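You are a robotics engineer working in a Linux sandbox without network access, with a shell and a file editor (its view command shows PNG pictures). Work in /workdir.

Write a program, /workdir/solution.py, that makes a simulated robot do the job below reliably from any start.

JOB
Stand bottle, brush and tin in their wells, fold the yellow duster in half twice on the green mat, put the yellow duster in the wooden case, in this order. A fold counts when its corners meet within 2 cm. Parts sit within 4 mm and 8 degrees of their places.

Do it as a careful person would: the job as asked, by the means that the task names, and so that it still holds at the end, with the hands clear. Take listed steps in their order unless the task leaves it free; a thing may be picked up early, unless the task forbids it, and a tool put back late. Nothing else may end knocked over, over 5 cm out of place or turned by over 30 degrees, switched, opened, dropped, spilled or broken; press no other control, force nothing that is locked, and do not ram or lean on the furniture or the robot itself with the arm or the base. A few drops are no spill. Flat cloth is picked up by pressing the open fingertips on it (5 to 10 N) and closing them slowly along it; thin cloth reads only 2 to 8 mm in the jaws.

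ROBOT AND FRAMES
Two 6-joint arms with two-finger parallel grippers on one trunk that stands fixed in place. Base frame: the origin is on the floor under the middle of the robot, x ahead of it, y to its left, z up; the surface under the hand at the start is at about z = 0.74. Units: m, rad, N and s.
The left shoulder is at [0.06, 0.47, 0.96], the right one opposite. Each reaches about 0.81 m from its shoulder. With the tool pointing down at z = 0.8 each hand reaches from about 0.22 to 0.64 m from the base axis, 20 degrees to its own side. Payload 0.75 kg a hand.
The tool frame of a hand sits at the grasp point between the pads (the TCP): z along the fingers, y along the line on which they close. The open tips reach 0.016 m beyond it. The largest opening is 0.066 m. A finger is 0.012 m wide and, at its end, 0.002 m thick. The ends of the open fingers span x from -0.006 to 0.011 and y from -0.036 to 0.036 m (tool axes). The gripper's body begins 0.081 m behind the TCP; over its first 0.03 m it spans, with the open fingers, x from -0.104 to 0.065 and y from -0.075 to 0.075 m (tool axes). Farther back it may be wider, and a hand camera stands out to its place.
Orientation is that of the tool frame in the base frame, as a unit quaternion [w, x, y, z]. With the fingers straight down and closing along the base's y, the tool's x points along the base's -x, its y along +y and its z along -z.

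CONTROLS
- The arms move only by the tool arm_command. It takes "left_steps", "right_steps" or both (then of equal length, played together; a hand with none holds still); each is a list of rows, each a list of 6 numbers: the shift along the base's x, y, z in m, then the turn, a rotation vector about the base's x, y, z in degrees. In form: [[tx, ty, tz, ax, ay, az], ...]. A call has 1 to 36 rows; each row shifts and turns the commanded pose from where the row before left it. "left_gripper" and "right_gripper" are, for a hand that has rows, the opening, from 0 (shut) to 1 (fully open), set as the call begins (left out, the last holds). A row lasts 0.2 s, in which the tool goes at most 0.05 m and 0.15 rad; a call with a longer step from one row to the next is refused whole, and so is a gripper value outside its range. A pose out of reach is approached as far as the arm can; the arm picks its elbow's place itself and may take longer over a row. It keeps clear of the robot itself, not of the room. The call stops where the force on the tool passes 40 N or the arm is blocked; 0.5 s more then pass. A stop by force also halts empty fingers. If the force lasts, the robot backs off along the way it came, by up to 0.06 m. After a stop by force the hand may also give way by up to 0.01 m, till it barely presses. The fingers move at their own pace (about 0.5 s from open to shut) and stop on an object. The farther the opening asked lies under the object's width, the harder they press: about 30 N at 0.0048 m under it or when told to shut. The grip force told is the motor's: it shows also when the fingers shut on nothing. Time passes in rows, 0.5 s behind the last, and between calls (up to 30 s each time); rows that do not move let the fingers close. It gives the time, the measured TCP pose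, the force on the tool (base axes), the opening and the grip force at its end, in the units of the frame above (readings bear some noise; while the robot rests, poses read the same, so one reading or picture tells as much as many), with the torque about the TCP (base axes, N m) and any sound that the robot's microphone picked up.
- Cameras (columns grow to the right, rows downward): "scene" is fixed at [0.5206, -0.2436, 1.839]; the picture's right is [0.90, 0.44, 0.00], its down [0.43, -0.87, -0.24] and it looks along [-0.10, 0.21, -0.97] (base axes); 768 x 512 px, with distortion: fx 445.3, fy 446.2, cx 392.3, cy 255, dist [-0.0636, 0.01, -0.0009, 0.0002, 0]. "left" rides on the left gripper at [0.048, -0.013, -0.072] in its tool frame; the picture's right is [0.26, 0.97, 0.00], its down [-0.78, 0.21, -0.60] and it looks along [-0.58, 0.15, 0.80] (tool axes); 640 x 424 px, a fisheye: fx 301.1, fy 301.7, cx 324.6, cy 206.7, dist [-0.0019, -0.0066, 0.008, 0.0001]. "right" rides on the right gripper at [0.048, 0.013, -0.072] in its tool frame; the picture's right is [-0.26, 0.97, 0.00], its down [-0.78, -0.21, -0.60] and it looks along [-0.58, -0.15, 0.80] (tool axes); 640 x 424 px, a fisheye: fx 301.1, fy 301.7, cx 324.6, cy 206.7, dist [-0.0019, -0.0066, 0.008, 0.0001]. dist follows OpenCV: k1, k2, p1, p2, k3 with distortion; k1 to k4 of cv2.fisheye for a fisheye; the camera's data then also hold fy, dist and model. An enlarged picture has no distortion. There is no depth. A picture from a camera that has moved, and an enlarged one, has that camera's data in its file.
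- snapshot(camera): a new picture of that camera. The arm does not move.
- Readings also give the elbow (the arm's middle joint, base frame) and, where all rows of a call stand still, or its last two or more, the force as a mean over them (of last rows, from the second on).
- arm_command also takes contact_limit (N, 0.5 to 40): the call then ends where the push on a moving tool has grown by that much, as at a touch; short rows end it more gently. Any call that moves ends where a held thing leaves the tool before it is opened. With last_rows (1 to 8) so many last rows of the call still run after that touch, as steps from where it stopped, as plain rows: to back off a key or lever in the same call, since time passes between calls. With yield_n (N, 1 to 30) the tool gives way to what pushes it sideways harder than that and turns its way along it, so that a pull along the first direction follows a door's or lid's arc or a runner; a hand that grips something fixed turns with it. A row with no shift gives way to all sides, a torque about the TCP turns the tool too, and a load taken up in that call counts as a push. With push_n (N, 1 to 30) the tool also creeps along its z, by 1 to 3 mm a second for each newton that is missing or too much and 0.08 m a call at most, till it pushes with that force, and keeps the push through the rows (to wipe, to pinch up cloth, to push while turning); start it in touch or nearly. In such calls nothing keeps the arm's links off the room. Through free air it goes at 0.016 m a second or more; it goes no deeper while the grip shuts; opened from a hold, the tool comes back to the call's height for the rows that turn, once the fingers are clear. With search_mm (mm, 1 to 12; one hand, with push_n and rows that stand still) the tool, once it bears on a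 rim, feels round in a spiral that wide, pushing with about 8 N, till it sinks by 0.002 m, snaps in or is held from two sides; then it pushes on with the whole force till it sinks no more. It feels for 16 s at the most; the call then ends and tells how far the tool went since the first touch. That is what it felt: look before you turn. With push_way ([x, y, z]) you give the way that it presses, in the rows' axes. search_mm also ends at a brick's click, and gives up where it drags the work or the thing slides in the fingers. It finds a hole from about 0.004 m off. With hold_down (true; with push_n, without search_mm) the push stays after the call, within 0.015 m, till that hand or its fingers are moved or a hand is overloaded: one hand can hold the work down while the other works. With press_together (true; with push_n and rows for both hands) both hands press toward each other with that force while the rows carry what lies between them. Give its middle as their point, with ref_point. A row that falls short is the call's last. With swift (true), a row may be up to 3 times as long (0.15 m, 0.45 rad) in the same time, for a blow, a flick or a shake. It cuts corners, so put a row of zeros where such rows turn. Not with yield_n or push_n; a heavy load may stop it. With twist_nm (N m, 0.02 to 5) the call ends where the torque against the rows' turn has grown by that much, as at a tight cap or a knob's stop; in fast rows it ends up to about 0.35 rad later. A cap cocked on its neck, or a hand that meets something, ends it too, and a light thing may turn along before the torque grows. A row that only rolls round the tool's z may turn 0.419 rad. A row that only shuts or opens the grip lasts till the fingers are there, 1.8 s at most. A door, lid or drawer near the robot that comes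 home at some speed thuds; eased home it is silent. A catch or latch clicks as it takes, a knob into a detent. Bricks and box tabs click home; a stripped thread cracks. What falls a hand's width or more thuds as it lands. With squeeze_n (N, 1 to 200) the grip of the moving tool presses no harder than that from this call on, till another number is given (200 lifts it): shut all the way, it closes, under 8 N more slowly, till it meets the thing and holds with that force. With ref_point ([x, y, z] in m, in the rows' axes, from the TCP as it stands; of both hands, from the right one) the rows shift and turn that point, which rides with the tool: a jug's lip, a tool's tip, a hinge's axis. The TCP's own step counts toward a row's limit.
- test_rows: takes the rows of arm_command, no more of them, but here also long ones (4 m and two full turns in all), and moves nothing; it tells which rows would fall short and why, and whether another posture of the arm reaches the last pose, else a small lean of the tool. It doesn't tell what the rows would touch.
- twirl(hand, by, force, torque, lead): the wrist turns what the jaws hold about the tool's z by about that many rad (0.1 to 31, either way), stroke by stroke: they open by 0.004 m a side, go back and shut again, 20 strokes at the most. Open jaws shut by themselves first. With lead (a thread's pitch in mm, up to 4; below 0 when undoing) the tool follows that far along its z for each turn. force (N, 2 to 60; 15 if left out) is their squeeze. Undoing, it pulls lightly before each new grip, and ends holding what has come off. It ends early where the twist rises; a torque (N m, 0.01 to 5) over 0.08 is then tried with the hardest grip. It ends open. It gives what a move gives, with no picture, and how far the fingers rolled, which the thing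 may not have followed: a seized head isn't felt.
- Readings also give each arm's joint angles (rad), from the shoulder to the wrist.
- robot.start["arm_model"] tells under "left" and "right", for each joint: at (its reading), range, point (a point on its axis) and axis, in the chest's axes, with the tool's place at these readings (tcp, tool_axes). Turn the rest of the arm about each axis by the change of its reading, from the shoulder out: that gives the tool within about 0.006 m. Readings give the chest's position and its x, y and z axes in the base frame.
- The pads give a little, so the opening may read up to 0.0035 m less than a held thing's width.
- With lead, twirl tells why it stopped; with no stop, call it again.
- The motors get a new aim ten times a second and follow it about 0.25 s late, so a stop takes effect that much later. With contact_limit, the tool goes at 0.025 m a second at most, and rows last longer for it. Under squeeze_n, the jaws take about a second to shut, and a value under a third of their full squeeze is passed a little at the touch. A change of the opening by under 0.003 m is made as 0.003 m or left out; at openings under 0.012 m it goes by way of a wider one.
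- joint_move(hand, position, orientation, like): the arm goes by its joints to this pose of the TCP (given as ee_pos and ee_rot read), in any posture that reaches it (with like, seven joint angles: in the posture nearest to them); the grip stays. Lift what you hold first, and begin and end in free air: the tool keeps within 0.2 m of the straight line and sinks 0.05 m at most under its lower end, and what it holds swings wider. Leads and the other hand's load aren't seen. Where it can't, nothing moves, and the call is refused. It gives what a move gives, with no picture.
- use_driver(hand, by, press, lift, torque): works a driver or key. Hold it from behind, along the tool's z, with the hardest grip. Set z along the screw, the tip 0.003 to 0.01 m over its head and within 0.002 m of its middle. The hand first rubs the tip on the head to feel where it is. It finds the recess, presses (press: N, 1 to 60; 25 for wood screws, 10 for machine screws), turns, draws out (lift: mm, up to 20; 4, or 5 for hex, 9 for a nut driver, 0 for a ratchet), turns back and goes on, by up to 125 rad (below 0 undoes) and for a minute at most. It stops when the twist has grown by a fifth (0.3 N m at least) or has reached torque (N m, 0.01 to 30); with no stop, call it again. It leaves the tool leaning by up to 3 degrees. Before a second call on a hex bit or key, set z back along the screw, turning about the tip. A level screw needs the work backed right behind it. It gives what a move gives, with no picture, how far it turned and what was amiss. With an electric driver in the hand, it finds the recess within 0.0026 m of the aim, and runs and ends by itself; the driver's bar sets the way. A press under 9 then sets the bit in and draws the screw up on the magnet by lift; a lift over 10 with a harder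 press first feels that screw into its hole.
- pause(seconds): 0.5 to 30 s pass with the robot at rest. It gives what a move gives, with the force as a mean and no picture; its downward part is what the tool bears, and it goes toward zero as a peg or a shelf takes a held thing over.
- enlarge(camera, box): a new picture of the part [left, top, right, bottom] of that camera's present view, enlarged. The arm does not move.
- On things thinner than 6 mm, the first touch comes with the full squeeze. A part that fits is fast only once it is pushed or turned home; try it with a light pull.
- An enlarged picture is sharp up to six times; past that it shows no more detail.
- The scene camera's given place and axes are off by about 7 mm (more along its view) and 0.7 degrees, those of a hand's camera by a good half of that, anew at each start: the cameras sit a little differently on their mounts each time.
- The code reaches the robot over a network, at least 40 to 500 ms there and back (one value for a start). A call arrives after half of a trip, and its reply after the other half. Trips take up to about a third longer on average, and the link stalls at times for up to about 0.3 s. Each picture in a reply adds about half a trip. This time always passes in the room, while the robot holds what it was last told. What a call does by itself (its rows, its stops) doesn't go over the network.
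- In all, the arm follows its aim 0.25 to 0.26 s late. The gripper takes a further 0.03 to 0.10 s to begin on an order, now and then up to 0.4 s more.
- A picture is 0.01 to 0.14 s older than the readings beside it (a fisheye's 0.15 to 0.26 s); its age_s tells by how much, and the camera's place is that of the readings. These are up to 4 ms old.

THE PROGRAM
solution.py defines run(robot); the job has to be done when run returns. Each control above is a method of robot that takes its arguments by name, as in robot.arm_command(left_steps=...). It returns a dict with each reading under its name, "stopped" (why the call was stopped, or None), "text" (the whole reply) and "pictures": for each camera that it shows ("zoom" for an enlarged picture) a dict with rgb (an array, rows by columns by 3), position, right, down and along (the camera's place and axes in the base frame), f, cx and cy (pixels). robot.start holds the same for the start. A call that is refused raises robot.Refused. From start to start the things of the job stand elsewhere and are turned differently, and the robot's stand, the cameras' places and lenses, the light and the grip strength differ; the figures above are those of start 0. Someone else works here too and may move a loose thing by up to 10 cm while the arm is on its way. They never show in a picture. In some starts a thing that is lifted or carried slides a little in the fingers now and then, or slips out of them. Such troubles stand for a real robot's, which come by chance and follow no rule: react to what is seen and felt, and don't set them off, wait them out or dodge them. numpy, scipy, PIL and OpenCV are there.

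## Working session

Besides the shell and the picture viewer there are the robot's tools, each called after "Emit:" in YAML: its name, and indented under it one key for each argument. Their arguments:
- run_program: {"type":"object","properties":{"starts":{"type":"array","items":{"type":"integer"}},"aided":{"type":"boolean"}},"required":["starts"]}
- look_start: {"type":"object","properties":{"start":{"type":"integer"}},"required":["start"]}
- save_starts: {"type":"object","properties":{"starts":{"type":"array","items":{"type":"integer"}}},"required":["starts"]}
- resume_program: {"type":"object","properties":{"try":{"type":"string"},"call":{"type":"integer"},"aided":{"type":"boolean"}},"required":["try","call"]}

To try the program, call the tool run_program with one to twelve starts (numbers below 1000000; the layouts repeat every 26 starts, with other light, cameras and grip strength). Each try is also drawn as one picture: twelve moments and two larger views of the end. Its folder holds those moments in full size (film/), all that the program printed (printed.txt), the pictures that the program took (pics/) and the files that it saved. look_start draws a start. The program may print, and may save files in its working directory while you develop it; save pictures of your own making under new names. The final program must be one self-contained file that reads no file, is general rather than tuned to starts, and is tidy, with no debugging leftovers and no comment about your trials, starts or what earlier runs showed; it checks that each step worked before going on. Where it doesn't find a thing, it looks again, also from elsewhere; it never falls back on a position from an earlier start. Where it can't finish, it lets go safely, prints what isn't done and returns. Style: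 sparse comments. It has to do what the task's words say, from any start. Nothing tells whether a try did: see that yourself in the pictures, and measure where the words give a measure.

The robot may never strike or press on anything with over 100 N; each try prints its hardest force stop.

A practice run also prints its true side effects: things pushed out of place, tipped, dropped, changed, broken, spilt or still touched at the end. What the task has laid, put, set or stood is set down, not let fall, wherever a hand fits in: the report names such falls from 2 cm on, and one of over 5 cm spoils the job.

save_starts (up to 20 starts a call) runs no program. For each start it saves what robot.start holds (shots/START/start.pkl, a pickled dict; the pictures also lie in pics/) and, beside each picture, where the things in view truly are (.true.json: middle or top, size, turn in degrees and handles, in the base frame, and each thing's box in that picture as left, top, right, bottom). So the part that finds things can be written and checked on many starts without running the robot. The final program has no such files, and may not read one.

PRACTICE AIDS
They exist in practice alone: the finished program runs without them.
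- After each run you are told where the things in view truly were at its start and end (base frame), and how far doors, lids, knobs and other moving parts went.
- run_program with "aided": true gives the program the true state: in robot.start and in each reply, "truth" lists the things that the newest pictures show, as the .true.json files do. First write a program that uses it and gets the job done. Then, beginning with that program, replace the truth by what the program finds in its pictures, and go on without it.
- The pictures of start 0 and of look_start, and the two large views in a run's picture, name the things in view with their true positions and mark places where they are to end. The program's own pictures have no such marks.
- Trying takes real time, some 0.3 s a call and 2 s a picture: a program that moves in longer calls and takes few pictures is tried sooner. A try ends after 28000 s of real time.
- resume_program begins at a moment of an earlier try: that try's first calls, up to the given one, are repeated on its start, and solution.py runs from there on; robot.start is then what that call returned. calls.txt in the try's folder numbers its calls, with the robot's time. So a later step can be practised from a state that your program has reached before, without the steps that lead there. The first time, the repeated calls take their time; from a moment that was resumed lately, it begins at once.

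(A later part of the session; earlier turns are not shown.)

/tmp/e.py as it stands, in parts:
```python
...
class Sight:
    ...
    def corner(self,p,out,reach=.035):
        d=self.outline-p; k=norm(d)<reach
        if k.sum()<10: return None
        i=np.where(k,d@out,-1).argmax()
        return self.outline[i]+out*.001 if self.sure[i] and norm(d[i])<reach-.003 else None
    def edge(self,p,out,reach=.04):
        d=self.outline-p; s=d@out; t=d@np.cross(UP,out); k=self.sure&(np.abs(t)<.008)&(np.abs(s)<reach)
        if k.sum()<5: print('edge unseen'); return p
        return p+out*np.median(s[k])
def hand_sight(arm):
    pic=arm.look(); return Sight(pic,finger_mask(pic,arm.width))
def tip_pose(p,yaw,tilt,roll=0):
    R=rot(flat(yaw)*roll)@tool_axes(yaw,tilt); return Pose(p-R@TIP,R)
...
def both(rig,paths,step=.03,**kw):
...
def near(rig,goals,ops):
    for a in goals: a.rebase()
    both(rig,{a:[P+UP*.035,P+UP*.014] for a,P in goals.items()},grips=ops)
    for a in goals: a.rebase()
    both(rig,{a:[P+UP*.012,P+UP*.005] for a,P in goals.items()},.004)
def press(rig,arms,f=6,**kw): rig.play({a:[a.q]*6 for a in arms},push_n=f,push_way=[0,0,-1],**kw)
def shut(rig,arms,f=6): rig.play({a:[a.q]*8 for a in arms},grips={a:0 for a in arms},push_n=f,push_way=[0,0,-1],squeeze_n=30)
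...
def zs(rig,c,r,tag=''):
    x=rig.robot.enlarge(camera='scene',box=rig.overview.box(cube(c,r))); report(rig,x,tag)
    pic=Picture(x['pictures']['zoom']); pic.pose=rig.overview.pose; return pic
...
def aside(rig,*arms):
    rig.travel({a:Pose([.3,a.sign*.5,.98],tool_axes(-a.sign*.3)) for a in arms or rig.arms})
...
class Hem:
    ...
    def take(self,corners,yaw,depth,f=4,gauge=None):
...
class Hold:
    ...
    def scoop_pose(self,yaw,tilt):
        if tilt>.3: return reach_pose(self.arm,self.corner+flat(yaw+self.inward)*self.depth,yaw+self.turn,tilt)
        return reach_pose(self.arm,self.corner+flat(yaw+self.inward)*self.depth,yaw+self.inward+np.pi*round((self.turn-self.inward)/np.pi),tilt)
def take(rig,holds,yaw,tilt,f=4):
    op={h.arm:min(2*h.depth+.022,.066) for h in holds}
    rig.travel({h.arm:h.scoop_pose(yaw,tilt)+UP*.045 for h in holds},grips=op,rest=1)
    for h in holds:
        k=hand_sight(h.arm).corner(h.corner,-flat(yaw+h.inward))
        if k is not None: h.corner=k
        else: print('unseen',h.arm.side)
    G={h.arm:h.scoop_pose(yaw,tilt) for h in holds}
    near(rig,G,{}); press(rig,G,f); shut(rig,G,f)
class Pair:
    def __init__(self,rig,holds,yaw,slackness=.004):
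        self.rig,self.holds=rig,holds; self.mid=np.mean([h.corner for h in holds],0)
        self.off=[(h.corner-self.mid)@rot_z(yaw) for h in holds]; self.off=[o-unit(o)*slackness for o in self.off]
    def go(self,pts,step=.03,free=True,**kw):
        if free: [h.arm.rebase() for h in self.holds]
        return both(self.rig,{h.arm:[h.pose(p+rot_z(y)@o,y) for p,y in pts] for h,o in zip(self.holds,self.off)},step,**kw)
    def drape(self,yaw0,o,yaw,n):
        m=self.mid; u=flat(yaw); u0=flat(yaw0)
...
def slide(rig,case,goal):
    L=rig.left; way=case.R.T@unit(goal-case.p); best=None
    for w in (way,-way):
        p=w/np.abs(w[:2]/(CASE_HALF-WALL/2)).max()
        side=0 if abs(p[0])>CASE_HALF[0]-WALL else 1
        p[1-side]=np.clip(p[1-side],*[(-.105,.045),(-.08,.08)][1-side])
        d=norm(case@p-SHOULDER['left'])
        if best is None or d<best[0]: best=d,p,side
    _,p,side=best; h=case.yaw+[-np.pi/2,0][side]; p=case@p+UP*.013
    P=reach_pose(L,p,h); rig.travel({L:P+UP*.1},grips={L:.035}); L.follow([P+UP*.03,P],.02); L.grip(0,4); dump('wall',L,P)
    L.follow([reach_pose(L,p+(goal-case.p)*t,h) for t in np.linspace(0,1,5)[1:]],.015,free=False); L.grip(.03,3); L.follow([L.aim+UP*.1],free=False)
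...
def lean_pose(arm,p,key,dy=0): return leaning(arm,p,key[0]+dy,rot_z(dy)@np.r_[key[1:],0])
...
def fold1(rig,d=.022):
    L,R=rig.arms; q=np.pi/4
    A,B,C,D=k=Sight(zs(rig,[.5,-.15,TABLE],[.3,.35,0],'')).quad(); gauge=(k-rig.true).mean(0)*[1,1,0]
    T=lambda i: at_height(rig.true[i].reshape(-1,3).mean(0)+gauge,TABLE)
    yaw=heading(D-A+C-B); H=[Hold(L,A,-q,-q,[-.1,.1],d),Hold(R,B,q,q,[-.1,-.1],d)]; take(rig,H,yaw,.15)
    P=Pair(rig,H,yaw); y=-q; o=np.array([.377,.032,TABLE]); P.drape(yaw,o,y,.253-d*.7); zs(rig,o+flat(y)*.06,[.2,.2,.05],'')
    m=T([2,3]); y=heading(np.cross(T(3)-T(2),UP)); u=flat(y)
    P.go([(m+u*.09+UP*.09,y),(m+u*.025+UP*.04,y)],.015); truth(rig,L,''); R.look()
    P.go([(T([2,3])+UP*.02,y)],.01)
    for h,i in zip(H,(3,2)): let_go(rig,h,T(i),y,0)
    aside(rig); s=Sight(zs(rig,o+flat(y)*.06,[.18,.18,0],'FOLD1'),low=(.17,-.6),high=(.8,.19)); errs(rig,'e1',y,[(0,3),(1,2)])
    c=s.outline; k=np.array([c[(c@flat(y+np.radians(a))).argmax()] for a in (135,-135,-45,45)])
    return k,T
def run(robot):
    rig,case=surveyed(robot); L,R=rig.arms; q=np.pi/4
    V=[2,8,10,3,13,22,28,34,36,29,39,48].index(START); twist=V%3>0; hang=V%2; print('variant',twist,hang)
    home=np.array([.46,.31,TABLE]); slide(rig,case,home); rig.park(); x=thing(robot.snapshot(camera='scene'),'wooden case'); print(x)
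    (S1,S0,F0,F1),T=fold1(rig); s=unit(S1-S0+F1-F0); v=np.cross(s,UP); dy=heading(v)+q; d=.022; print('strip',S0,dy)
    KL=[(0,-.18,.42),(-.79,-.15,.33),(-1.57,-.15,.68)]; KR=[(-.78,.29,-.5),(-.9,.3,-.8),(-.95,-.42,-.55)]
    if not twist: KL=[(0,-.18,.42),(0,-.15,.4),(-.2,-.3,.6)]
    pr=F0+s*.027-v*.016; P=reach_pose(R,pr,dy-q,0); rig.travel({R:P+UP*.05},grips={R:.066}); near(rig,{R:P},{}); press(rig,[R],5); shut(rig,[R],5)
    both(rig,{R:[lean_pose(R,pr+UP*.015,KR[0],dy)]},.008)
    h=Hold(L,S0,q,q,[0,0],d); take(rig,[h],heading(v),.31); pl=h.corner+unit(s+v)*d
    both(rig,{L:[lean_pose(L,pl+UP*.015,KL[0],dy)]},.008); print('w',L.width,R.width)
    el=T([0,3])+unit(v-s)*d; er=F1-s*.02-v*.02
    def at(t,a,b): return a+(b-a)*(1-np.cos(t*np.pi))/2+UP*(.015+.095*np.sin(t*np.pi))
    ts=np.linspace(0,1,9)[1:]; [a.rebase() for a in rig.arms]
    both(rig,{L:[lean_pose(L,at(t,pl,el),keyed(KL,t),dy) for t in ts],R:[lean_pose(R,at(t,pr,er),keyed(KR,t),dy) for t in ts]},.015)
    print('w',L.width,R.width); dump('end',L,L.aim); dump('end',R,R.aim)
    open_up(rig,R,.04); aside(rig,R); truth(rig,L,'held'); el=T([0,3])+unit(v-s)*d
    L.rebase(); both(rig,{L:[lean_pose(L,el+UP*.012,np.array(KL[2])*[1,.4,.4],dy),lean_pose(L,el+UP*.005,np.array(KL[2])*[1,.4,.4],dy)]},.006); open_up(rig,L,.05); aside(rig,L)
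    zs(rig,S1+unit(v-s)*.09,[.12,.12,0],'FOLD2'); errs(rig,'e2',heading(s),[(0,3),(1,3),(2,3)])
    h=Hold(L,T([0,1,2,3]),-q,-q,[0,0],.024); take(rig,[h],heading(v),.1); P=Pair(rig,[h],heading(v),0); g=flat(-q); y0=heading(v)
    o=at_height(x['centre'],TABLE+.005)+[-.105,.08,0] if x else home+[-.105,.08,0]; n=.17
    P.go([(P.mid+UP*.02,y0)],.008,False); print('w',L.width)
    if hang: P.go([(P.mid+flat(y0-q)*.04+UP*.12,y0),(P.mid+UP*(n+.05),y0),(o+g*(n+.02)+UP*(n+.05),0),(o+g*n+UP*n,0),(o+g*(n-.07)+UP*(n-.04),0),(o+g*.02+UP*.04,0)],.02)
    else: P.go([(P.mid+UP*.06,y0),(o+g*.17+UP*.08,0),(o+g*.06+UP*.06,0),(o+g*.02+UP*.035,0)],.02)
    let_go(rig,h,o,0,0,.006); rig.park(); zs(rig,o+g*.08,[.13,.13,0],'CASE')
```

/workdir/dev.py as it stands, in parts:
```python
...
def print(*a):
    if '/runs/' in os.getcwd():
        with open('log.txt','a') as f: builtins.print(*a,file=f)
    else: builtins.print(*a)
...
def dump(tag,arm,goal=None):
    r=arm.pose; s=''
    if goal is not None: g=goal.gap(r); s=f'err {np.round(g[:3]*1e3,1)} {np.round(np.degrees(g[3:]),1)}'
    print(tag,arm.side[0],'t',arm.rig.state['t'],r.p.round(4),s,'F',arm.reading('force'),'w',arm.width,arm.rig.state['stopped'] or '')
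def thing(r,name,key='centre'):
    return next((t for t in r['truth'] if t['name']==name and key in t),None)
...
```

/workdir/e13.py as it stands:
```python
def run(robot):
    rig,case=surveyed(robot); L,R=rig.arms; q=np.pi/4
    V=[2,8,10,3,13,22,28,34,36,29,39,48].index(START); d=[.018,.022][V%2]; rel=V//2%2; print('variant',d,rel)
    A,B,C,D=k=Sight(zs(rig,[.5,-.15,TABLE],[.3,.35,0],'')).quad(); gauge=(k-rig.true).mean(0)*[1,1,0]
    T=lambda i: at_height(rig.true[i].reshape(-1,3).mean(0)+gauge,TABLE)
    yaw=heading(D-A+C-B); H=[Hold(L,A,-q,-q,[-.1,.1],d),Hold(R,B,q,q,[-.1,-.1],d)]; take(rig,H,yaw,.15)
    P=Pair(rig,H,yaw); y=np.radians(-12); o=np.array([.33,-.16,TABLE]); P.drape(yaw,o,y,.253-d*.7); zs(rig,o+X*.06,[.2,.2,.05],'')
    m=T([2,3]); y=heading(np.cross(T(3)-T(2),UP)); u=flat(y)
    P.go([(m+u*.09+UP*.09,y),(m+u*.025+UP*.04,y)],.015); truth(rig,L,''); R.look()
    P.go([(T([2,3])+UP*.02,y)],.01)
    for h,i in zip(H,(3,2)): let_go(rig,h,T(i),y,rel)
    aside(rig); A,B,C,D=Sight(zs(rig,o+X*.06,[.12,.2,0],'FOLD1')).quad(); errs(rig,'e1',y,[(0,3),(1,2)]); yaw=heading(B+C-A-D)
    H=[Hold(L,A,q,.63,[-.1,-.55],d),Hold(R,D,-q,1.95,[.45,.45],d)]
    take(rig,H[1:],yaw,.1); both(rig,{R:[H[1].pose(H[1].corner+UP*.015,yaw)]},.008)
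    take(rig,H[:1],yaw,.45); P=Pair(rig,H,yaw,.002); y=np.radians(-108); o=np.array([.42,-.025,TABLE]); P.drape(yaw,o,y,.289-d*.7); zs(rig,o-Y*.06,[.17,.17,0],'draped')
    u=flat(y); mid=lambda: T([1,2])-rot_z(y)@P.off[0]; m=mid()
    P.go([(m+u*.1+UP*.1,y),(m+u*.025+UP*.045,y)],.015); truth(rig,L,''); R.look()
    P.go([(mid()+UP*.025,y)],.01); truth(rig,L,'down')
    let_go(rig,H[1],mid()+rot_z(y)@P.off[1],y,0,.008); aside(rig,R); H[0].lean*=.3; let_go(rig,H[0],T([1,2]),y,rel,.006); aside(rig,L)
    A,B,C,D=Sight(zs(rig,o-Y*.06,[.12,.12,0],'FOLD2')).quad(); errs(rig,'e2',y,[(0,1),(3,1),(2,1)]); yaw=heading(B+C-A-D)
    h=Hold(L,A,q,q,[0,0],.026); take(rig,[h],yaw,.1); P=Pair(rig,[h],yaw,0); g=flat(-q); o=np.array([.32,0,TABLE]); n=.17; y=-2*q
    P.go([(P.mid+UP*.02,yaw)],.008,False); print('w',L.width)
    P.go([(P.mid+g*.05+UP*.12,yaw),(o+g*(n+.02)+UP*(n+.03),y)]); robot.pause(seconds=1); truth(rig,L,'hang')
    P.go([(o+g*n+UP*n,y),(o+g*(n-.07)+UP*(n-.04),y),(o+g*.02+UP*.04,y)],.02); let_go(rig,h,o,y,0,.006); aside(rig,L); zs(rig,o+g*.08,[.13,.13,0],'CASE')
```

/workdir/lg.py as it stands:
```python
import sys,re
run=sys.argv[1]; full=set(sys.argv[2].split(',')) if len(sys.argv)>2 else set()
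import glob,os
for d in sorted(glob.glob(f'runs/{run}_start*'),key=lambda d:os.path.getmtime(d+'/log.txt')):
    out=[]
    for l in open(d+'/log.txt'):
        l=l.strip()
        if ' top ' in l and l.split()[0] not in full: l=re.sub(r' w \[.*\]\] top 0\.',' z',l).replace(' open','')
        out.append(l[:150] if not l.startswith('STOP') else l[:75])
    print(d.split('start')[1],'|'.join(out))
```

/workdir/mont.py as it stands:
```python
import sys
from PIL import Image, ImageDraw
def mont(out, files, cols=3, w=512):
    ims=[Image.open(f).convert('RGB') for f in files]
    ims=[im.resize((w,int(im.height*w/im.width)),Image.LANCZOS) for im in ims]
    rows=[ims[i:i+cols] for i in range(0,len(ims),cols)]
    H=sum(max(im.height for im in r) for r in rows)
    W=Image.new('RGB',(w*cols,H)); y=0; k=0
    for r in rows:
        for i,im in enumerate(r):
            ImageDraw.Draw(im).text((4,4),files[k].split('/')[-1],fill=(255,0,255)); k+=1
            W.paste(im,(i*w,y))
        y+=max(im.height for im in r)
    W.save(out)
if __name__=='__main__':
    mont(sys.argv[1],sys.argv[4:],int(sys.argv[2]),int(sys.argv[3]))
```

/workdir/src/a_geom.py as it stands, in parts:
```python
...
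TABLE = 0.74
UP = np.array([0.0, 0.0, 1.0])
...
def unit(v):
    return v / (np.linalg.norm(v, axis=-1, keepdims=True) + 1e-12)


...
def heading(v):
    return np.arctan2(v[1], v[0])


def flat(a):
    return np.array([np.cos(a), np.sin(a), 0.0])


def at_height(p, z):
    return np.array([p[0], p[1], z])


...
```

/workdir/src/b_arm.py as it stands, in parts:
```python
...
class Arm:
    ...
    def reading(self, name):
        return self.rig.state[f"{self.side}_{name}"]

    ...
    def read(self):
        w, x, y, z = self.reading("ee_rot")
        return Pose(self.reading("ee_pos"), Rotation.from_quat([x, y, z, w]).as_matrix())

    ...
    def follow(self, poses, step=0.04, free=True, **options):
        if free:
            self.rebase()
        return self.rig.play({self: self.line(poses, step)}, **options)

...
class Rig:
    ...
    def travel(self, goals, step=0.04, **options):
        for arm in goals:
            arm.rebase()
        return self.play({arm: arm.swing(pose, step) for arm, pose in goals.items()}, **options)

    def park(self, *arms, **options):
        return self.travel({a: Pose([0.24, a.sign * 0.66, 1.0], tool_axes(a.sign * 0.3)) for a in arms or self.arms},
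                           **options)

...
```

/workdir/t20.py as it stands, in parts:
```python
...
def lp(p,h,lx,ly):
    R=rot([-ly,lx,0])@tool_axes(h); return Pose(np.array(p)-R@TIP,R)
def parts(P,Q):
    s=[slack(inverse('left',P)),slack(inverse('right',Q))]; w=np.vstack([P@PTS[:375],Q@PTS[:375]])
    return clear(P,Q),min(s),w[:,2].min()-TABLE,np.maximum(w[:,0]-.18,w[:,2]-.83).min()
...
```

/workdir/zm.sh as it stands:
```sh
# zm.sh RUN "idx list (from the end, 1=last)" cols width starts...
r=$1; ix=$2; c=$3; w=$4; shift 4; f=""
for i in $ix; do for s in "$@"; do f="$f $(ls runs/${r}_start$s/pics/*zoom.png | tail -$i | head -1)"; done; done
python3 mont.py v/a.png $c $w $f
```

```bash
cd /workdir && python3 lg.py 021 | sed 's/|wall[^|]*|{[^|]*|/|/; s/|end [^|]*|end [^|]*//' ; bash zm.sh 021 "3 2 1" 9 220 2 8 10 3 13 22 28 36 29
```

```text
22 variant True 1|wall l t 12.8 [0.474 0.267 0.763] err [-9.7  2.  -6.4] [-0.2  1.  -0.2] F [-1.4, -1.2, 5.7] w 0.0046|None|w [0.0016, 0.0016]|hang w [0.0016, 0.0016] [[446, 157, 1001], [269, -45, 1000], [267, -57, 775], [435, 156, 779]] top 1.008 0.16 AD 222 BC 225 max 359|w [0.0016, 0.0016]|FOLD1 z76 0.52 AD 18 BC 9 max 290|e1 [[-14, -11, 3], [8, 1, 4]]|strip [ 0.307 -0.092  0.74 ] -0.11933144112880523|unseen left|w 0.0 0.0022|w 0.0 0.0022|held z789 0.22 AD 23 BC 17 max 58|FOLD2 z78 0.23 AD 25 BC 18 max 51|e2 [[-15, 20, 0], [-33, -3, 5], [-50, -9, 4]]|unseen left|w 0.0039|CASE z783 0.23 AD 169 BC 26 max 169
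29 variant False 1|wall l t 12.7 [0.485 0.265 0.768] err [-1.7  0.2 -1.2] [0.3 0.1 0. ] F [2.7, -1.4, 7.4] w 0.0046|None|w [0.0017, 0.0017]|hang w [0.0017, 0.0017] [[445, 156, 1012], [264, -45, 1002], [275, -59, 775], [498, 114, 797]] top 1.017 0.19 AD 225 BC 228 max 362|w [0.0017, 0.0017]|FOLD1 z758 0.54 AD 10 BC 11 max 286|e1 [[-7, -7, 3], [8, 6, 4]]|strip [ 0.304 -0.085  0.74 ] -0.05038781720343022|unseen left|w 0.0 0.0023|w 0.0 0.0023|held z785 0.21 AD 11 BC 39 max 106|FOLD2 z786 0.2 AD 11 BC 38 max 109|e2 [[-6, 10, 1], [-63, -43, 5], [-72, -75, 22]]|unseen left|w 0.0026|CASE z788 0.31 AD 73 BC 30 max 186
3 variant False 1|wall l t 12.8 [0.484 0.264 0.771] err [-2.6  0.2  1.6] [0.2 0.  0.2] F [3.4, -1.5, 7.9] w 0.0046|None|w [0.0017, 0.001]|hang w [0.0017, 0.001] [[439, 163, 1005], [274, -43, 1005], [258, -43, 781], [477, 136, 792]] top 1.01 0.22 AD 218 BC 225 max 354|w [0.0017, 0.001]|FOLD1 z759 0.54 AD 4 BC 13 max 290|e1 [[-2, -2, 3], [10, 6, 6]]|strip [ 0.319 -0.097  0.74 ] -0.045591074039388224|unseen left|w 0.0 0.0026|w 0.0 0.0026|held z774 0.22 AD 5 BC 46 max 126|FOLD2 z775 0.22 AD 6 BC 42 max 127|e2 [[-3, 6, 1], [-85, -54, 6], [-84, -89, 29]]|unseen left|w 0.0023|CASE z791 0.3 AD 41 BC 27 max 170
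28 variant False 0|wall l t 12.5 [0.464 0.311 0.772] err [ 0.6 -0.8  2.8] [ 0.  -0.8 -0. ] F [-3.3, 1.4, 5.6] w 0.0046|None|w [0.0018, 0.0018]|hang w [0.0018, 0.0018] [[449, 157, 1013], [265, -42, 1002], [298, -66, 773], [452, 166, 796]] top 1.02 0.16 AD 217 BC 233 max 361|w [0.0018, 0.0018]|FOLD1 z76 0.52 AD 5 BC 11 max 280|e1 [[1, 3, 4], [5, 4, 8]]|strip [ 0.319 -0.112  0.74 ] 0.1475347679536978|out of reach left [ 0.341 -0.109  0.74 ]|unseen left|out of reach left [ 0.341 -0.109  0.74 ]|w 0.0 0.0024|w 0.0 0.0024|held z774 0.24 AD 9 BC 17 max 80|STOP stopped in row 12 (left hand): the force on the tool passed its limit |FOLD2 z775 0.23 AD 9 BC 17 max 86|e2 [[-7, 6, 1], [-51, -48, 3], [-59, -62, 5]]|unseen left|w 0.0024|CASE z776 0.31 AD 47 BC 22 max 176
13 variant True 0|wall l t 13.7 [0.483 0.266 0.768] err [-2.7  0.8 -1.4] [0.1 0.3 0.2] F [1.1, -0.8, 5.1] w 0.0046|None|w [0.0017, 0.0021]|hang w [0.0015, 0.0021] [[440, 156, 1003], [265, -42, 1001], [253, -44, 779], [424, 159, 784]] top 1.011 0.18 AD 220 BC 222 max 354|w [0.0015, 0.0021]|FOLD1 z759 0.54 AD 5 BC 9 max 288|e1 [[-4, -3, 2], [6, 7, 2]]|strip [ 0.317 -0.099  0.74 ] -0.02075404044624074|out of reach left [ 0.339 -0.099  0.74 ]|unseen left|out of reach left [ 0.339 -0.099  0.74 ]|w 0.0 0.0025|w 0.0 0.0025|held z774 0.22 AD 10 BC 20 max 87|FOLD2 z769 0.23 AD 6 BC 23 max 89|e2 [[1, 6, 1], [-51, -36, 3], [-65, -54, 6]]|unseen left|w 0.0029|STOP stopped in row 7 (left hand): the force on the tool passed its limit a|CASE z787 0.33 AD 69 BC 42 max 204
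2 variant False 0|wall l t 12.2 [0.462 0.31  0.77 ] err [-3.3  0.4  1.1] [ 0.  -0.1 -0. ] F [2.0, -0.8, 7.8] w 0.0047|None|w [0.0015, 0.0017]|hang w [0.0013, 0.0017] [[445, 155, 1013], [265, -36, 993], [271, -42, 774], [435, 166, 796]] top 1.02 0.18 AD 218 BC 219 max 355|w [0.0013, 0.0017]|FOLD1 z76 0.53 AD 9 BC 15 max 284|e1 [[-5, -7, 4], [15, -1, 2]]|strip [ 0.305 -0.114  0.74 ] 0.07904289417859267|out of reach left [ 0.327 -0.112  0.74 ]|out of reach left [ 0.345 -0.128  0.74 ]|w 0.0 0.0023|w 0.0 0.0025|held z778 0.22 AD 12 BC 13 max 84|FOLD2 z771 0.25 AD 16 BC 22 max 70|e2 [[-2, 16, 0], [-53, 11, 3], [-68, -5, 4]]|unseen left|w 0.0017|CASE z787 0.29 AD 22 BC 20 max 215
36 variant True 0|wall l t 13.0 [0.45  0.32  0.765] err [-8.9  0.4 -4.2] [0.1 1.  0.2] F [2.6, -2.4, 8.1] w 0.0047|None|w [0.002, 0.002]|hang w [0.002, 0.002] [[439, 155, 1007], [254, -45, 997], [246, -26, 770], [428, 174, 788]] top 1.013 0.19 AD 220 BC 228 max 355|w [0.002, 0.002]|FOLD1 z761 0.52 AD 18 BC 5 max 287|e1 [[-16, -9, 2], [-3, 5, 1]]|strip [ 0.296 -0.071  0.74 ] -0.06623588267823421|w 0.0023 0.0027|w 0.0027 0.0027|held z783 0.23 AD 20 BC 24 max 52|FOLD2 z782 0.21 AD 21 BC 23 max 56|e2 [[-10, 18, 1], [-47, 12, 28], [-26, 11, 17]]|w 0.0039|STOP stopped in row 7 (left hand): the force on the tool passed its limit a|CASE z795 0.27 AD 215 BC 26 max 215
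10 variant True 0|wall l t 12.4 [0.445 0.319 0.761] err [-13.4   0.   -8. ] [ 0.3  1.5 -0. ] F [-1.6, -0.6, 8.1] w 0.0048|None|w [0.0019, 0.0019]|hang w [0.0016, 0.0016] [[444, 149, 1009], [263, -45, 997], [255, -41, 776], [429, 160, 790]] top 1.016 0.17 AD 220 BC 221 max 355|w [0.0016, 0.0016]|FOLD1 z756 0.52 AD 5 BC 12 max 276|e1 [[1, 3, 4], [11, -1, 3]]|strip [ 0.301 -0.096  0.74 ] 0.02999100485687789|out of reach left [ 0.323 -0.095  0.74 ]|unseen left|out of reach left [ 0.323 -0.095  0.74 ]|w 0.0006 0.0029|w 0.001 0.0026|held z783 0.23 AD 4 BC 26 max 35|FOLD2 z774 0.28 AD 4 BC 103 max 103|e2 [[0, 4, 0], [66, -18, 21], [-37, -17, 16]]|unseen left|w 0.0077|STOP stopped in row 9 (left hand): the force on the tool passed its limit a|CASE z783 0.27 AD 173 BC 101 max 207
8 variant True 1|wall l t 12.4 [0.458 0.311 0.767] err [-5.9 -0.2 -2.1] [0.1 0.1 0.6] F [0.6, 1.0, 5.3] w 0.0047|None|w [0.0398, 0.0016]|hang w [0.0398, 0.0] [[278, -77, 741], [264, -39, 1015], [226, -13, 778], [446, -103, 744]] top 1.015 0.28 AD 170 BC 241 max 333|w [0.0398, 0.0]|out of reach left [ 0.432 -0.208  0.83 ] -0.25|out of reach left [ 0.462 -0.151  0.78 ] 0.07|out of reach left [ 0.474 -0.128  0.76 ] 0.1|STOP stopped in row 11 (left hand): the force on the tool passed its limit |STOP stopped in row 23 (right hand): the force on the tool passed its limit|FOLD1 z781 0.27 AD 165 BC 21 max 177|e1 [[52, -157, -4], [19, -1, 9]]|strip [ 0.285 -0.015  0.74 ] -0.9008696527417939|w 0.0 0.0028|STOP stopped in row 5 (right hand): the force on the tool passed its limit |w 0.0 0.0028|held z787 0.24 AD 137 BC 52 max 137|FOLD2 z776 0.24 AD 137 BC 42 max 137|e2 [[-132, -35, -3], [-130, 2, 27], [-115, 40, 17]]|unseen left|w 0.0045|CASE z808 0.16 AD 94 BC 35 max 94
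```

View /workdir/v/a.png

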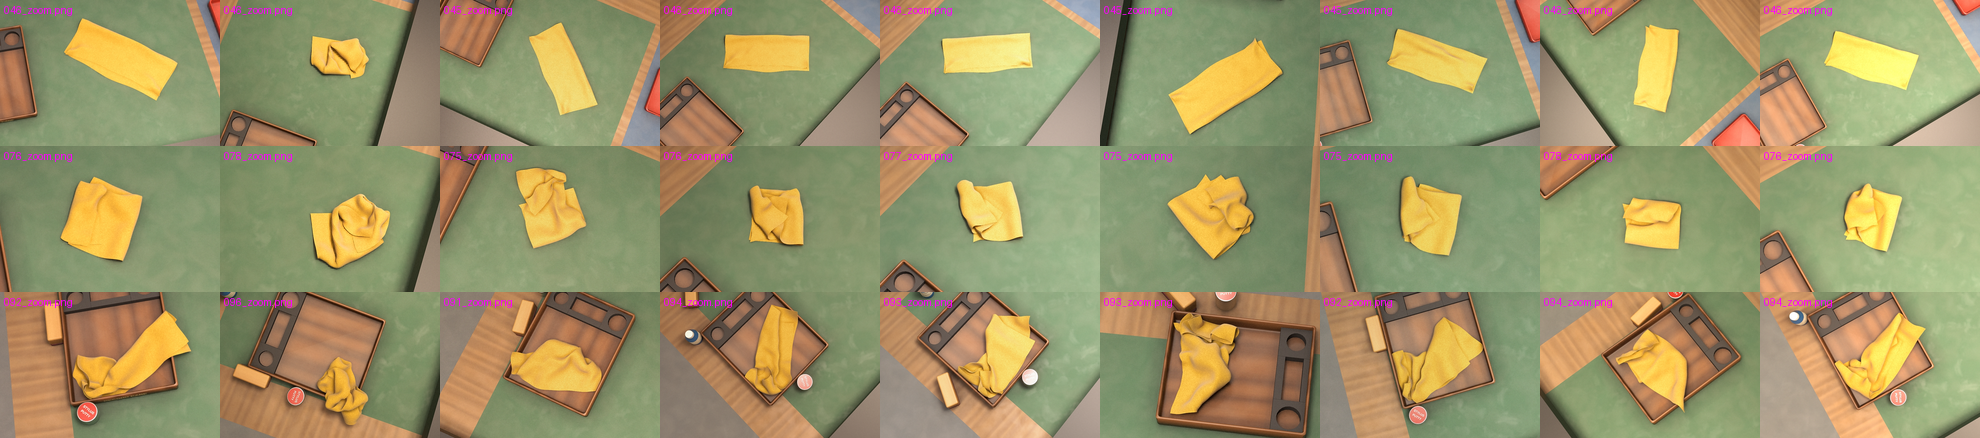

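```bash
cd /workdir && grep -n -E "snapshot|enlarge" runs/021_start13/calls.txt | tr '\n' ';'; ls runs/021_start13/pics | grep png | tr '\n' ' '
```

```text
9:9 24.1 s snapshot;10:10 24.8 s enlarge;12:12 32.5 s snapshot;13:13 33.2 s snapshot;21:21 54.7 s snapshot;23:23 59.2 s enlarge;25:25 62.4 s snapshot;26:26 63.1 s snapshot;35:35 84.4 s enlarge;43:43 105.7 s snapshot;53:53 134.1 s snapshot;58:58 146.6 s enlarge;60:60 151.9 s snapshot;71:71 179.7 s enlarge;000_left.png 000_right.png 000_scene.png 012_scene.png 013_zoom.png 016_left.png 017_right.png 028_left.png 031_zoom.png 033_left.png 034_right.png 046_zoom.png 058_left.png 071_left.png 077_zoom.png 080_left.png 093_zoom.png 
```

```bash
cd /workdir && f=""; for s in 13 29 22 36; do f="$f $(ls runs/021_start$s/pics/*left.png | tail -3 | head -1)"; done; for s in 13 29 22 36; do f="$f $(ls runs/021_start$s/pics/*left.png | tail -2 | head -1)"; done; python3 mont.py v/a.png 4 480 $f
```

```text
(no output)
```

View /workdir/v/a.png

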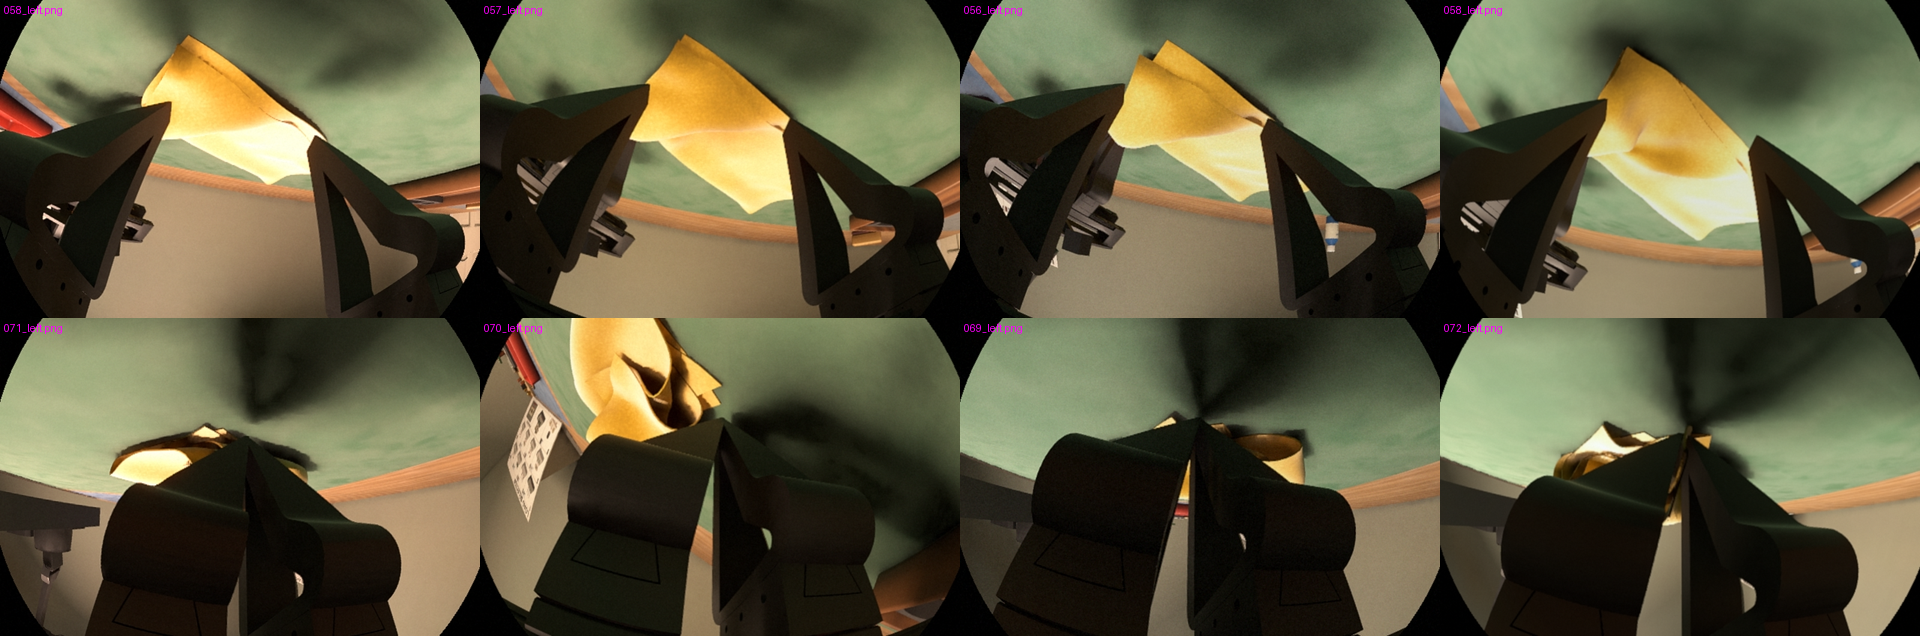

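```bash
cd /workdir && cat > /tmp/c.py <<'E'
exec(open('t20.py').read().split("if __name__")[0])
v=flat(-np.pi/4); s=flat(np.pi/4); S0=np.array([.28,-.065,TABLE]); a=S0+(s+v)*.016; b=S0+v*.108+s*.016
for kl in [(0,-.18,.42),(0,-.3,.5),(0,-.3,0),(0,-.1,.6)]:
  print(kl,[np.round(parts(lp(a+UP*.008,*kl),lp(b,h,*(-t*flat(h)[:2]))),3).tolist() for h,t in ((-.78,0),(-.78,-.25),(-.78,-.4))])
E
python3 /tmp/c.py
python3 - <<'E'
s=open('/workdir/cl4.py').read()
s=s.replace("o=np.array([.377,.032,TABLE])","o=np.array([.355,.063,TABLE])"); open('/workdir/cl4.py','w').write(s)
s=open('/workdir/cl3.py').read()
s=s.replace("    near(rig,G,{}); press(rig,G,f); shut(rig,G,f)\n","""    near(rig,G,{}); press(rig,G,f); shut(rig,G,f)
    for h in holds:
        a=h.arm
        if not .0008<a.width<.008:
            print('retry',a.side,a.width,a.reading('force')); a.follow([G[a]+UP*.045],.015,free=False,grips={a:op[a]},rest=2)
            k=hand_sight(a).corner(h.corner,-flat(yaw+h.inward),.05)
            if k is not None: h.corner=k
            near(rig,{a:h.scoop_pose(yaw,tilt)},{}); press(rig,[a],f); shut(rig,[a],f)
"""); open('/workdir/cl3.py','w').write(s)
s=open('/workdir/e14.py').read()
a=s.index("    pr=F0"); b=s.index("    el=T(")
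s=s[:a]+"""    h=Hold(L,S0,q,q,[0,0],d); take(rig,[h],heading(v),.15); pl=h.corner+unit(s+v)*d
    both(rig,{L:[lean_pose(L,pl+UP*.01,KL[0],dy)]},.008)
    pr=F0+s*.016-v*.018; P=tip_pose(pr,dy-q,-.2); rig.travel({R:P+UP*.05+v*.04},grips={R:.048}); R.follow([P+UP*.04],rest=1)
    pr=hand_sight(R).edge(pr-s*.016,-s)+s*.016; P=tip_pose(pr,dy-q,-.2); near(rig,{R:P},{}); press(rig,[R],5); shut(rig,[R],5)
    both(rig,{R:[lean_pose(R,pr+UP*.015,KR[0],dy)]},.008); print('w',L.width,R.width)
"""+s[b:]
s=s.replace("; x=thing(robot.snapshot(camera='scene'),'wooden case'); print(x)","; x=None").replace("home=np.array([.46,.31,TABLE])","home=np.array([.46,.33,TABLE])").replace("; dump('end',L,L.aim); dump('end',R,R.aim)","")
s=s.replace("o=at_height(x['centre'],TABLE+.005)+[-.105,.08,0] if x else home+[-.105,.08,0]","o=home+[-.092,.06,.005]").replace("rig.park(); zs(rig,o+g","aside(rig,L); zs(rig,o+g")
open('/workdir/e14.py','w').write(s)
E
sed -i "s/; dump('wall',L,P)//" cl4.py; cat cl2.py cl3.py cl4.py e14.py > /tmp/e.py && ./mk.sh /tmp/e.py
```

```text
(0, -0.18, 0.42) [[0.003, 0.176, 0.059, 0.041], [0.026, 0.176, 0.059, 0.041], [0.043, 0.176, 0.047, 0.041]]
(0, -0.3, 0.5) [[0.015, -0.027, 0.044, 0.028], [0.04, -0.027, 0.044, 0.028], [0.055, -0.027, 0.044, 0.028]]
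(0, -0.3, 0) [[-0.002, 0.232, 0.068, 0.028], [0.0, 0.232, 0.067, 0.028], [0.012, 0.232, 0.047, 0.028]]
(0, -0.1, 0.6) [[0.009, 0.02, 0.042, 0.051], [0.035, 0.02, 0.042, 0.051], [0.051, 0.02, 0.042, 0.051]]
```

Emit:
run_program:
  starts: [2,8,10,3,13,22]
  aided: true

```text
start 2: the program ran to its end; ended at 152 s after 72 calls; force stops 0; side effects: none; picture: runs/022_start2/film.png
truly, at the start (base frame, m): fluid bottle middle [0.62, 0.411, 0.782], turned -1.0 degrees; record brush middle [0.516, 0.405, 0.759], turned -2.0 degrees; putty tin middle [0.314, 0.382, 0.757], turned -145.0 degrees; yellow duster middle [0.555, -0.097, 0.74], its own corners [[0.384, 0.004, 0.741], [0.474, -0.271, 0.741], [0.717, -0.196, 0.741], [0.627, 0.078, 0.743]], 100% lying open; green mat top [0.435, 0.07, 0.74], turned 90.0 degrees; wooden case top [0.496, 0.21, 0.745], turned -90.0 degrees
truly, at the end (base frame, m): fluid bottle middle [0.62, 0.411, 0.782], turned -1.0 degrees; record brush middle [0.493, 0.45, 0.759], turned 0.0 degrees; putty tin middle [0.308, 0.385, 0.757], turned -136.0 degrees; yellow duster middle [0.454, 0.268, 0.76], its own corners [[0.449, 0.155, 0.741], [0.366, 0.368, 0.747], [0.359, 0.352, 0.753], [0.454, 0.148, 0.741]], 31% lying open; green mat top [0.435, 0.07, 0.74], turned 90.0 degrees; wooden case top [0.429, 0.33, 0.745], turned -90.0 degrees; switch spacer middle [0.475, -0.568, 0.807], turned -90.0 degrees; switch spacer middle [0.475, -0.568, 0.783], turned -90.0 degrees; green wafer middle [0.475, -0.6, 0.795], turned -90.0 degrees; switch spacer middle [0.475, -0.632, 0.807], turned -90.0 degrees; selector base middle [0.475, -0.6, 0.8], turned -90.0 degrees; scrap tray middle [0.49, -0.4, 0.752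], turned -90.0 degrees; wooden case middle [0.458, 0.33, 0.755], turned -90.0 degrees; new wafer middle [0.45, -0.795, 0.765], turned -90.0 degrees; burnt wafer middle [0.61, -0.61, 0.743], turned -98.0 degrees; scale plate middle [0.545, -0.795, 0.764], turned -90.0 degrees

start 8: the program ran to its end; ended at 164 s after 84 calls; force stops 1, the hardest at 40 N; side effects: none; picture: runs/022_start8/film.png
truly, at the start (base frame, m): fluid bottle middle [0.702, 0.256, 0.782], turned 22.0 degrees; record brush middle [0.578, 0.409, 0.759], turned -168.0 degrees; putty tin middle [0.467, 0.426, 0.757], turned 88.0 degrees; yellow duster middle [0.501, -0.119, 0.74], its own corners [[0.337, -0.006, 0.741], [0.408, -0.287, 0.741], [0.655, -0.23, 0.741], [0.584, 0.051, 0.743]], 100% lying open; green mat top [0.435, 0.07, 0.74], turned 90.0 degrees; wooden case top [0.496, 0.21, 0.745], turned -90.0 degrees; wooden case middle [0.525, 0.21, 0.755], turned -90.0 degrees
truly, at the end (base frame, m): fluid bottle middle [0.702, 0.256, 0.782], turned 22.0 degrees; record brush middle [0.567, 0.439, 0.759], turned 178.0 degrees; putty tin middle [0.464, 0.447, 0.757], turned 76.0 degrees; yellow duster middle [0.424, 0.319, 0.76], its own corners [[0.368, 0.38, 0.75], [0.36, 0.362, 0.765], [0.38, 0.371, 0.761], [0.417, 0.177, 0.759]], 26% lying open; green mat top [0.435, 0.07, 0.74], turned 90.0 degrees; wooden case top [0.431, 0.323, 0.745], turned -92.0 degrees; switch spacer middle [0.475, -0.568, 0.783], turned -90.0 degrees; green wafer middle [0.475, -0.6, 0.795], turned -90.0 degrees; selector base middle [0.475, -0.6, 0.8], turned -90.0 degrees; scrap tray middle [0.49, -0.4, 0.752], turned -90.0 degrees; wooden case middle [0.46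, 0.322, 0.755], turned -92.0 degrees; new wafer middle [0.45, -0.795, 0.765], turned -90.0 degrees; burnt wafer middle [0.61, -0.61, 0.743], turned -98.0 degrees; scale plate middle [0.545, -0.795, 0.764], turned -90.0 degrees

start 10: the program ran to its end; ended at 170 s after 78 calls; force stops 0; side effects: none; picture: runs/022_start10/film.png
truly, at the start (base frame, m): fluid bottle middle [0.644, 0.43, 0.782], turned 54.0 degrees; record brush middle [0.479, 0.422, 0.759], turned 15.0 degrees; putty tin middle [0.575, 0.385, 0.757], turned -39.0 degrees; yellow duster middle [0.55, -0.104, 0.74], its own corners [[0.44, 0.063, 0.741], [0.401, -0.224, 0.741], [0.651, -0.264, 0.741], [0.691, 0.022, 0.743]], 100% lying open; green mat top [0.435, 0.07, 0.74], turned 90.0 degrees; wooden case top [0.496, 0.21, 0.745], turned -90.0 degrees; wooden case middle [0.525, 0.21, 0.755], turned -90.0 degrees
truly, at the end (base frame, m): fluid bottle middle [0.644, 0.43, 0.782], turned 54.0 degrees; record brush middle [0.475, 0.439, 0.759], turned -1.0 degrees; putty tin middle [0.562, 0.443, 0.757], turned -95.0 degrees; yellow duster middle [0.42, 0.318, 0.759], its own corners [[0.36, 0.37, 0.757], [0.4, 0.375, 0.785], [0.386, 0.369, 0.785], [0.384, 0.198, 0.788]], 25% lying open; green mat top [0.435, 0.07, 0.74], turned 90.0 degrees; wooden case top [0.431, 0.32, 0.745], turned -91.0 degrees; switch spacer middle [0.475, -0.568, 0.807], turned -90.0 degrees; green wafer middle [0.475, -0.6, 0.795], turned -90.0 degrees; switch spacer middle [0.475, -0.568, 0.783], turned -90.0 degrees; switch spacer middle [0.475, -0.632, 0.807], turned -90.0 degrees; selector base middle [0.475, -0.6, 0.8], turned -90.0 degrees; scrap tray middle [0.49, -0.4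, 0.752], turned -90.0 degrees; wooden case middle [0.46, 0.32, 0.755], turned -91.0 degrees; new wafer middle [0.45, -0.795, 0.765], turned -90.0 degrees; burnt wafer middle [0.61, -0.61, 0.743], turned -98.0 degrees; scale plate middle [0.545, -0.795, 0.764], turned -90.0 degrees

start 3: the program ran to its end; ended at 157 s after 72 calls; force stops 0; side effects: none; picture: runs/022_start3/film.png
truly, at the start (base frame, m): fluid bottle middle [0.598, 0.371, 0.782], turned 158.0 degrees; record brush middle [0.685, 0.352, 0.759], turned 141.0 degrees; putty tin middle [0.308, 0.308, 0.757], turned 151.0 degrees; yellow duster middle [0.498, -0.175, 0.74], its own corners [[0.372, -0.02, 0.741], [0.362, -0.309, 0.741], [0.615, -0.323, 0.741], [0.625, -0.035, 0.743]], 100% lying open; green mat top [0.435, 0.02, 0.74], turned 90.0 degrees; wooden case top [0.496, 0.16, 0.745], turned -90.0 degrees
truly, at the end (base frame, m): fluid bottle middle [0.587, 0.44, 0.782], turned 104.0 degrees; record brush middle [0.685, 0.352, 0.759], turned 141.0 degrees; putty tin middle [0.306, 0.309, 0.757], turned 153.0 degrees; yellow duster middle [0.427, 0.321, 0.763], its own corners [[0.367, 0.367, 0.749], [0.376, 0.42, 0.762], [0.355, 0.385, 0.759], [0.47, 0.266, 0.773]], 19% lying open; green mat top [0.435, 0.02, 0.74], turned 90.0 degrees; wooden case top [0.427, 0.32, 0.745], turned -90.0 degrees; switch spacer middle [0.475, -0.618, 0.807], turned -90.0 degrees; switch spacer middle [0.475, -0.618, 0.783], turned -90.0 degrees; green wafer middle [0.475, -0.65, 0.795], turned -90.0 degrees; switch spacer middle [0.475, -0.682, 0.807], turned -90.0 degrees; scrap tray middle [0.49, -0.45, 0.752], turned -90.0 degrees; selector base middle [0.475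, -0.65, 0.8], turned -90.0 degrees; wooden case middle [0.456, 0.32, 0.755], turned -90.0 degrees; burnt wafer middle [0.61, -0.66, 0.743], turned -98.0 degrees; new wafer middle [0.45, -0.845, 0.765], turned -90.0 degrees

start 13: the program ran to its end; ended at 180 s after 72 calls; force stops 1, the hardest at 40 N; side effects: none; picture: runs/022_start13/film.png
truly, at the start (base frame, m): fluid bottle middle [0.661, 0.303, 0.782], turned -94.0 degrees; record brush middle [0.467, 0.367, 0.759], turned -27.0 degrees; putty tin middle [0.346, 0.286, 0.757], turned -169.0 degrees; yellow duster middle [0.499, -0.167, 0.74], its own corners [[0.367, -0.018, 0.741], [0.369, -0.307, 0.741], [0.622, -0.31, 0.741], [0.62, -0.021, 0.743]], 100% lying open; green mat top [0.435, 0.02, 0.74], turned 90.0 degrees; wooden case top [0.496, 0.16, 0.745], turned -90.0 degrees; wooden case middle [0.525, 0.16, 0.755], turned -90.0 degrees
truly, at the end (base frame, m): fluid bottle middle [0.661, 0.303, 0.782], turned -94.0 degrees; record brush middle [0.436, 0.474, 0.759], turned -22.0 degrees; putty tin middle [0.308, 0.301, 0.757], turned -118.0 degrees; yellow duster middle [0.391, 0.377, 0.758], its own corners [[0.375, 0.251, 0.746], [0.354, 0.505, 0.741], [0.343, 0.497, 0.741], [0.394, 0.241, 0.746]], 32% lying open; green mat top [0.435, 0.02, 0.74], turned 90.0 degrees; wooden case top [0.429, 0.325, 0.745], turned -90.0 degrees; switch spacer middle [0.475, -0.618, 0.807], turned -90.0 degrees; switch spacer middle [0.475, -0.618, 0.783], turned -90.0 degrees; green wafer middle [0.475, -0.65, 0.795], turned -90.0 degrees; switch spacer middle [0.475, -0.682, 0.807], turned -90.0 degrees; scrap tray middle [0.49, -0.45, 0.752], turned -90.0 degrees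; selector base middle [0.475, -0.65, 0.8], turned -90.0 degrees; wooden case middle [0.458, 0.324, 0.755], turned -90.0 degrees; burnt wafer middle [0.61, -0.66, 0.743], turned -98.0 degrees; new wafer middle [0.45, -0.845, 0.765], turned -90.0 degrees

start 22: the program ran to its end; ended at 155 s after 73 calls; force stops 0; side effects: none; picture: runs/022_start22/film.png
truly, at the start (base frame, m): fluid bottle middle [0.701, 0.239, 0.782], turned -169.0 degrees; record brush middle [0.372, 0.361, 0.759], turned 133.0 degrees; putty tin middle [0.455, 0.34, 0.757], turned 44.0 degrees; yellow duster middle [0.549, -0.145, 0.74], its own corners [[0.435, 0.018, 0.741], [0.403, -0.27, 0.741], [0.655, -0.303, 0.741], [0.686, -0.015, 0.743]], 100% lying open; green mat top [0.435, 0.02, 0.74], turned 90.0 degrees; wooden case top [0.496, 0.16, 0.745], turned -90.0 degrees; wooden case middle [0.525, 0.16, 0.755], turned -90.0 degrees
truly, at the end (base frame, m): fluid bottle middle [0.701, 0.239, 0.782], turned -169.0 degrees; record brush middle [0.328, 0.466, 0.759], turned 145.0 degrees; putty tin middle [0.421, 0.474, 0.757], turned 15.0 degrees; yellow duster middle [0.449, 0.312, 0.764], its own corners [[0.38, 0.369, 0.753], [0.374, 0.389, 0.75], [0.37, 0.38, 0.746], [0.473, 0.281, 0.746]], 20% lying open; green mat top [0.435, 0.02, 0.74], turned 90.0 degrees; wooden case top [0.432, 0.325, 0.745], turned -91.0 degrees; switch spacer middle [0.475, -0.618, 0.807], turned -90.0 degrees; switch spacer middle [0.475, -0.618, 0.783], turned -90.0 degrees; green wafer middle [0.475, -0.65, 0.795], turned -90.0 degrees; scrap tray middle [0.49, -0.45, 0.752], turned -90.0 degrees; switch spacer middle [0.475, -0.682, 0.807], turned -90.0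 degrees; selector base middle [0.475, -0.65, 0.8], turned -90.0 degrees; wooden case middle [0.461, 0.324, 0.755], turned -91.0 degrees; burnt wafer middle [0.61, -0.66, 0.743], turned -98.0 degrees; new wafer middle [0.45, -0.845, 0.765], turned -90.0 degrees
```

```bash
cd /workdir && sed -i "s/        out.append(l/        if l.startswith(('hang','w [')): continue\n        out.append(l/" lg.py; python3 lg.py 022; bash zm.sh 022 "2 1" 6 320 2 3 8 10 13 22
```

```text
22 variant True 1|FOLD1 z76 0.53 AD 15 BC 7 max 289|e1 [[-14, -4, 2], [4, 5, 2]]|strip [ 0.293 -0.025  0.74 ] -0.22254748734557195|w 0.0022 0.0|w 0.0022 0.0|held z789 0.21 AD 14 BC 12 max 41|FOLD2 z778 0.22 AD 19 BC 10 max 27|e2 [[-7, 17, 0], [6, 20, 15], [3, 25, 8]]|w 0.0029|CASE z803 0.2 AD 128 BC 11 max 147
3 variant False 1|FOLD1 z761 0.53 AD 13 BC 15 max 285|e1 [[10, -9, 1], [11, 0, 10]]|strip [ 0.275 -0.075  0.74 ] 0.09088501101504187|w 0.002 0.0|w 0.002 0.0|held z773 0.21 AD 1 BC 13 max 28|FOLD2 z771 0.22 AD 1 BC 11 max 37|e2 [[0, 0, 1], [21, -8, 30], [13, 0, 30]]|w 0.003|CASE z802 0.19 AD 146 BC 41 max 181
2 variant False 0|FOLD1 z757 0.54 AD 9 BC 19 max 280|e1 [[5, -5, 5], [18, -1, 6]]|strip [ 0.263 -0.047  0.74 ] -0.003726690822065448|w 0.0023 0.0|w 0.0023 0.0|held z792 0.21 AD 5 BC 8 max 48|FOLD2 z79 0.21 AD 4 BC 12 max 39|e2 [[0, 4, 1], [-27, 4, 11], [-37, 10, 6]]|w 0.0063|CASE z797 0.31 AD 9 BC 18 max 237
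8 variant True 1|FOLD1 z757 0.54 AD 6 BC 13 max 289|e1 [[0, -6, 3], [11, 7, 1]]|strip [ 0.279 -0.074  0.74 ] 0.02178831903725098|retry left 0.0379 [4.6, -15.5, 1.2]|w 0.002 0.0025|w 0.0021 0.0024|held z774 0.21 AD 2 BC 14 max 30|FOLD2 z785 0.21 AD 10 BC 15 max 25|e2 [[5, -9, 1], [-12, -19, 4], [-19, -6, 6]]|unseen left|retry left 0.0081 [-2.6, 4.3, 7.6]|w 0.003|CASE z789 0.26 AD 209 BC 22 max 209
10 variant True 0|FOLD1 z757 0.54 AD 6 BC 12 max 290|e1 [[3, 4, 3], [7, 10, 1]]|strip [ 0.279 -0.074  0.74 ] 0.02325162281046289|w 0.0026 0.0035|w 0.0026 0.0035|held z776 0.24 AD 6 BC 14 max 20|FOLD2 z777 0.25 AD 8 BC 16 max 30|e2 [[8, -2, 1], [4, -26, 15], [3, -12, 7]]|retry left 0.008 [4.1, -3.2, 8.0]|w 0.0032|CASE z789 0.25 AD 176 BC 15 max 178
13 variant True 0|FOLD1 z759 0.53 AD 8 BC 14 max 284|e1 [[-5, 5, 4], [7, 5, 11]]|strip [ 0.295 -0.068  0.74 ] 0.004938231463095244|w 0.0023 0.0|w 0.0021 0.0|held z784 0.24 AD 11 BC 16 max 31|FOLD2 z779 0.24 AD 10 BC 11 max 25|e2 [[9, 6, 1], [20, -11, 9], [24, -6, 0]]|w 0.0032|STOP stopped in row 5 (left hand): the held thing left the tool; the comman|CASE z794 0.32 AD 21 BC 14 max 267
```

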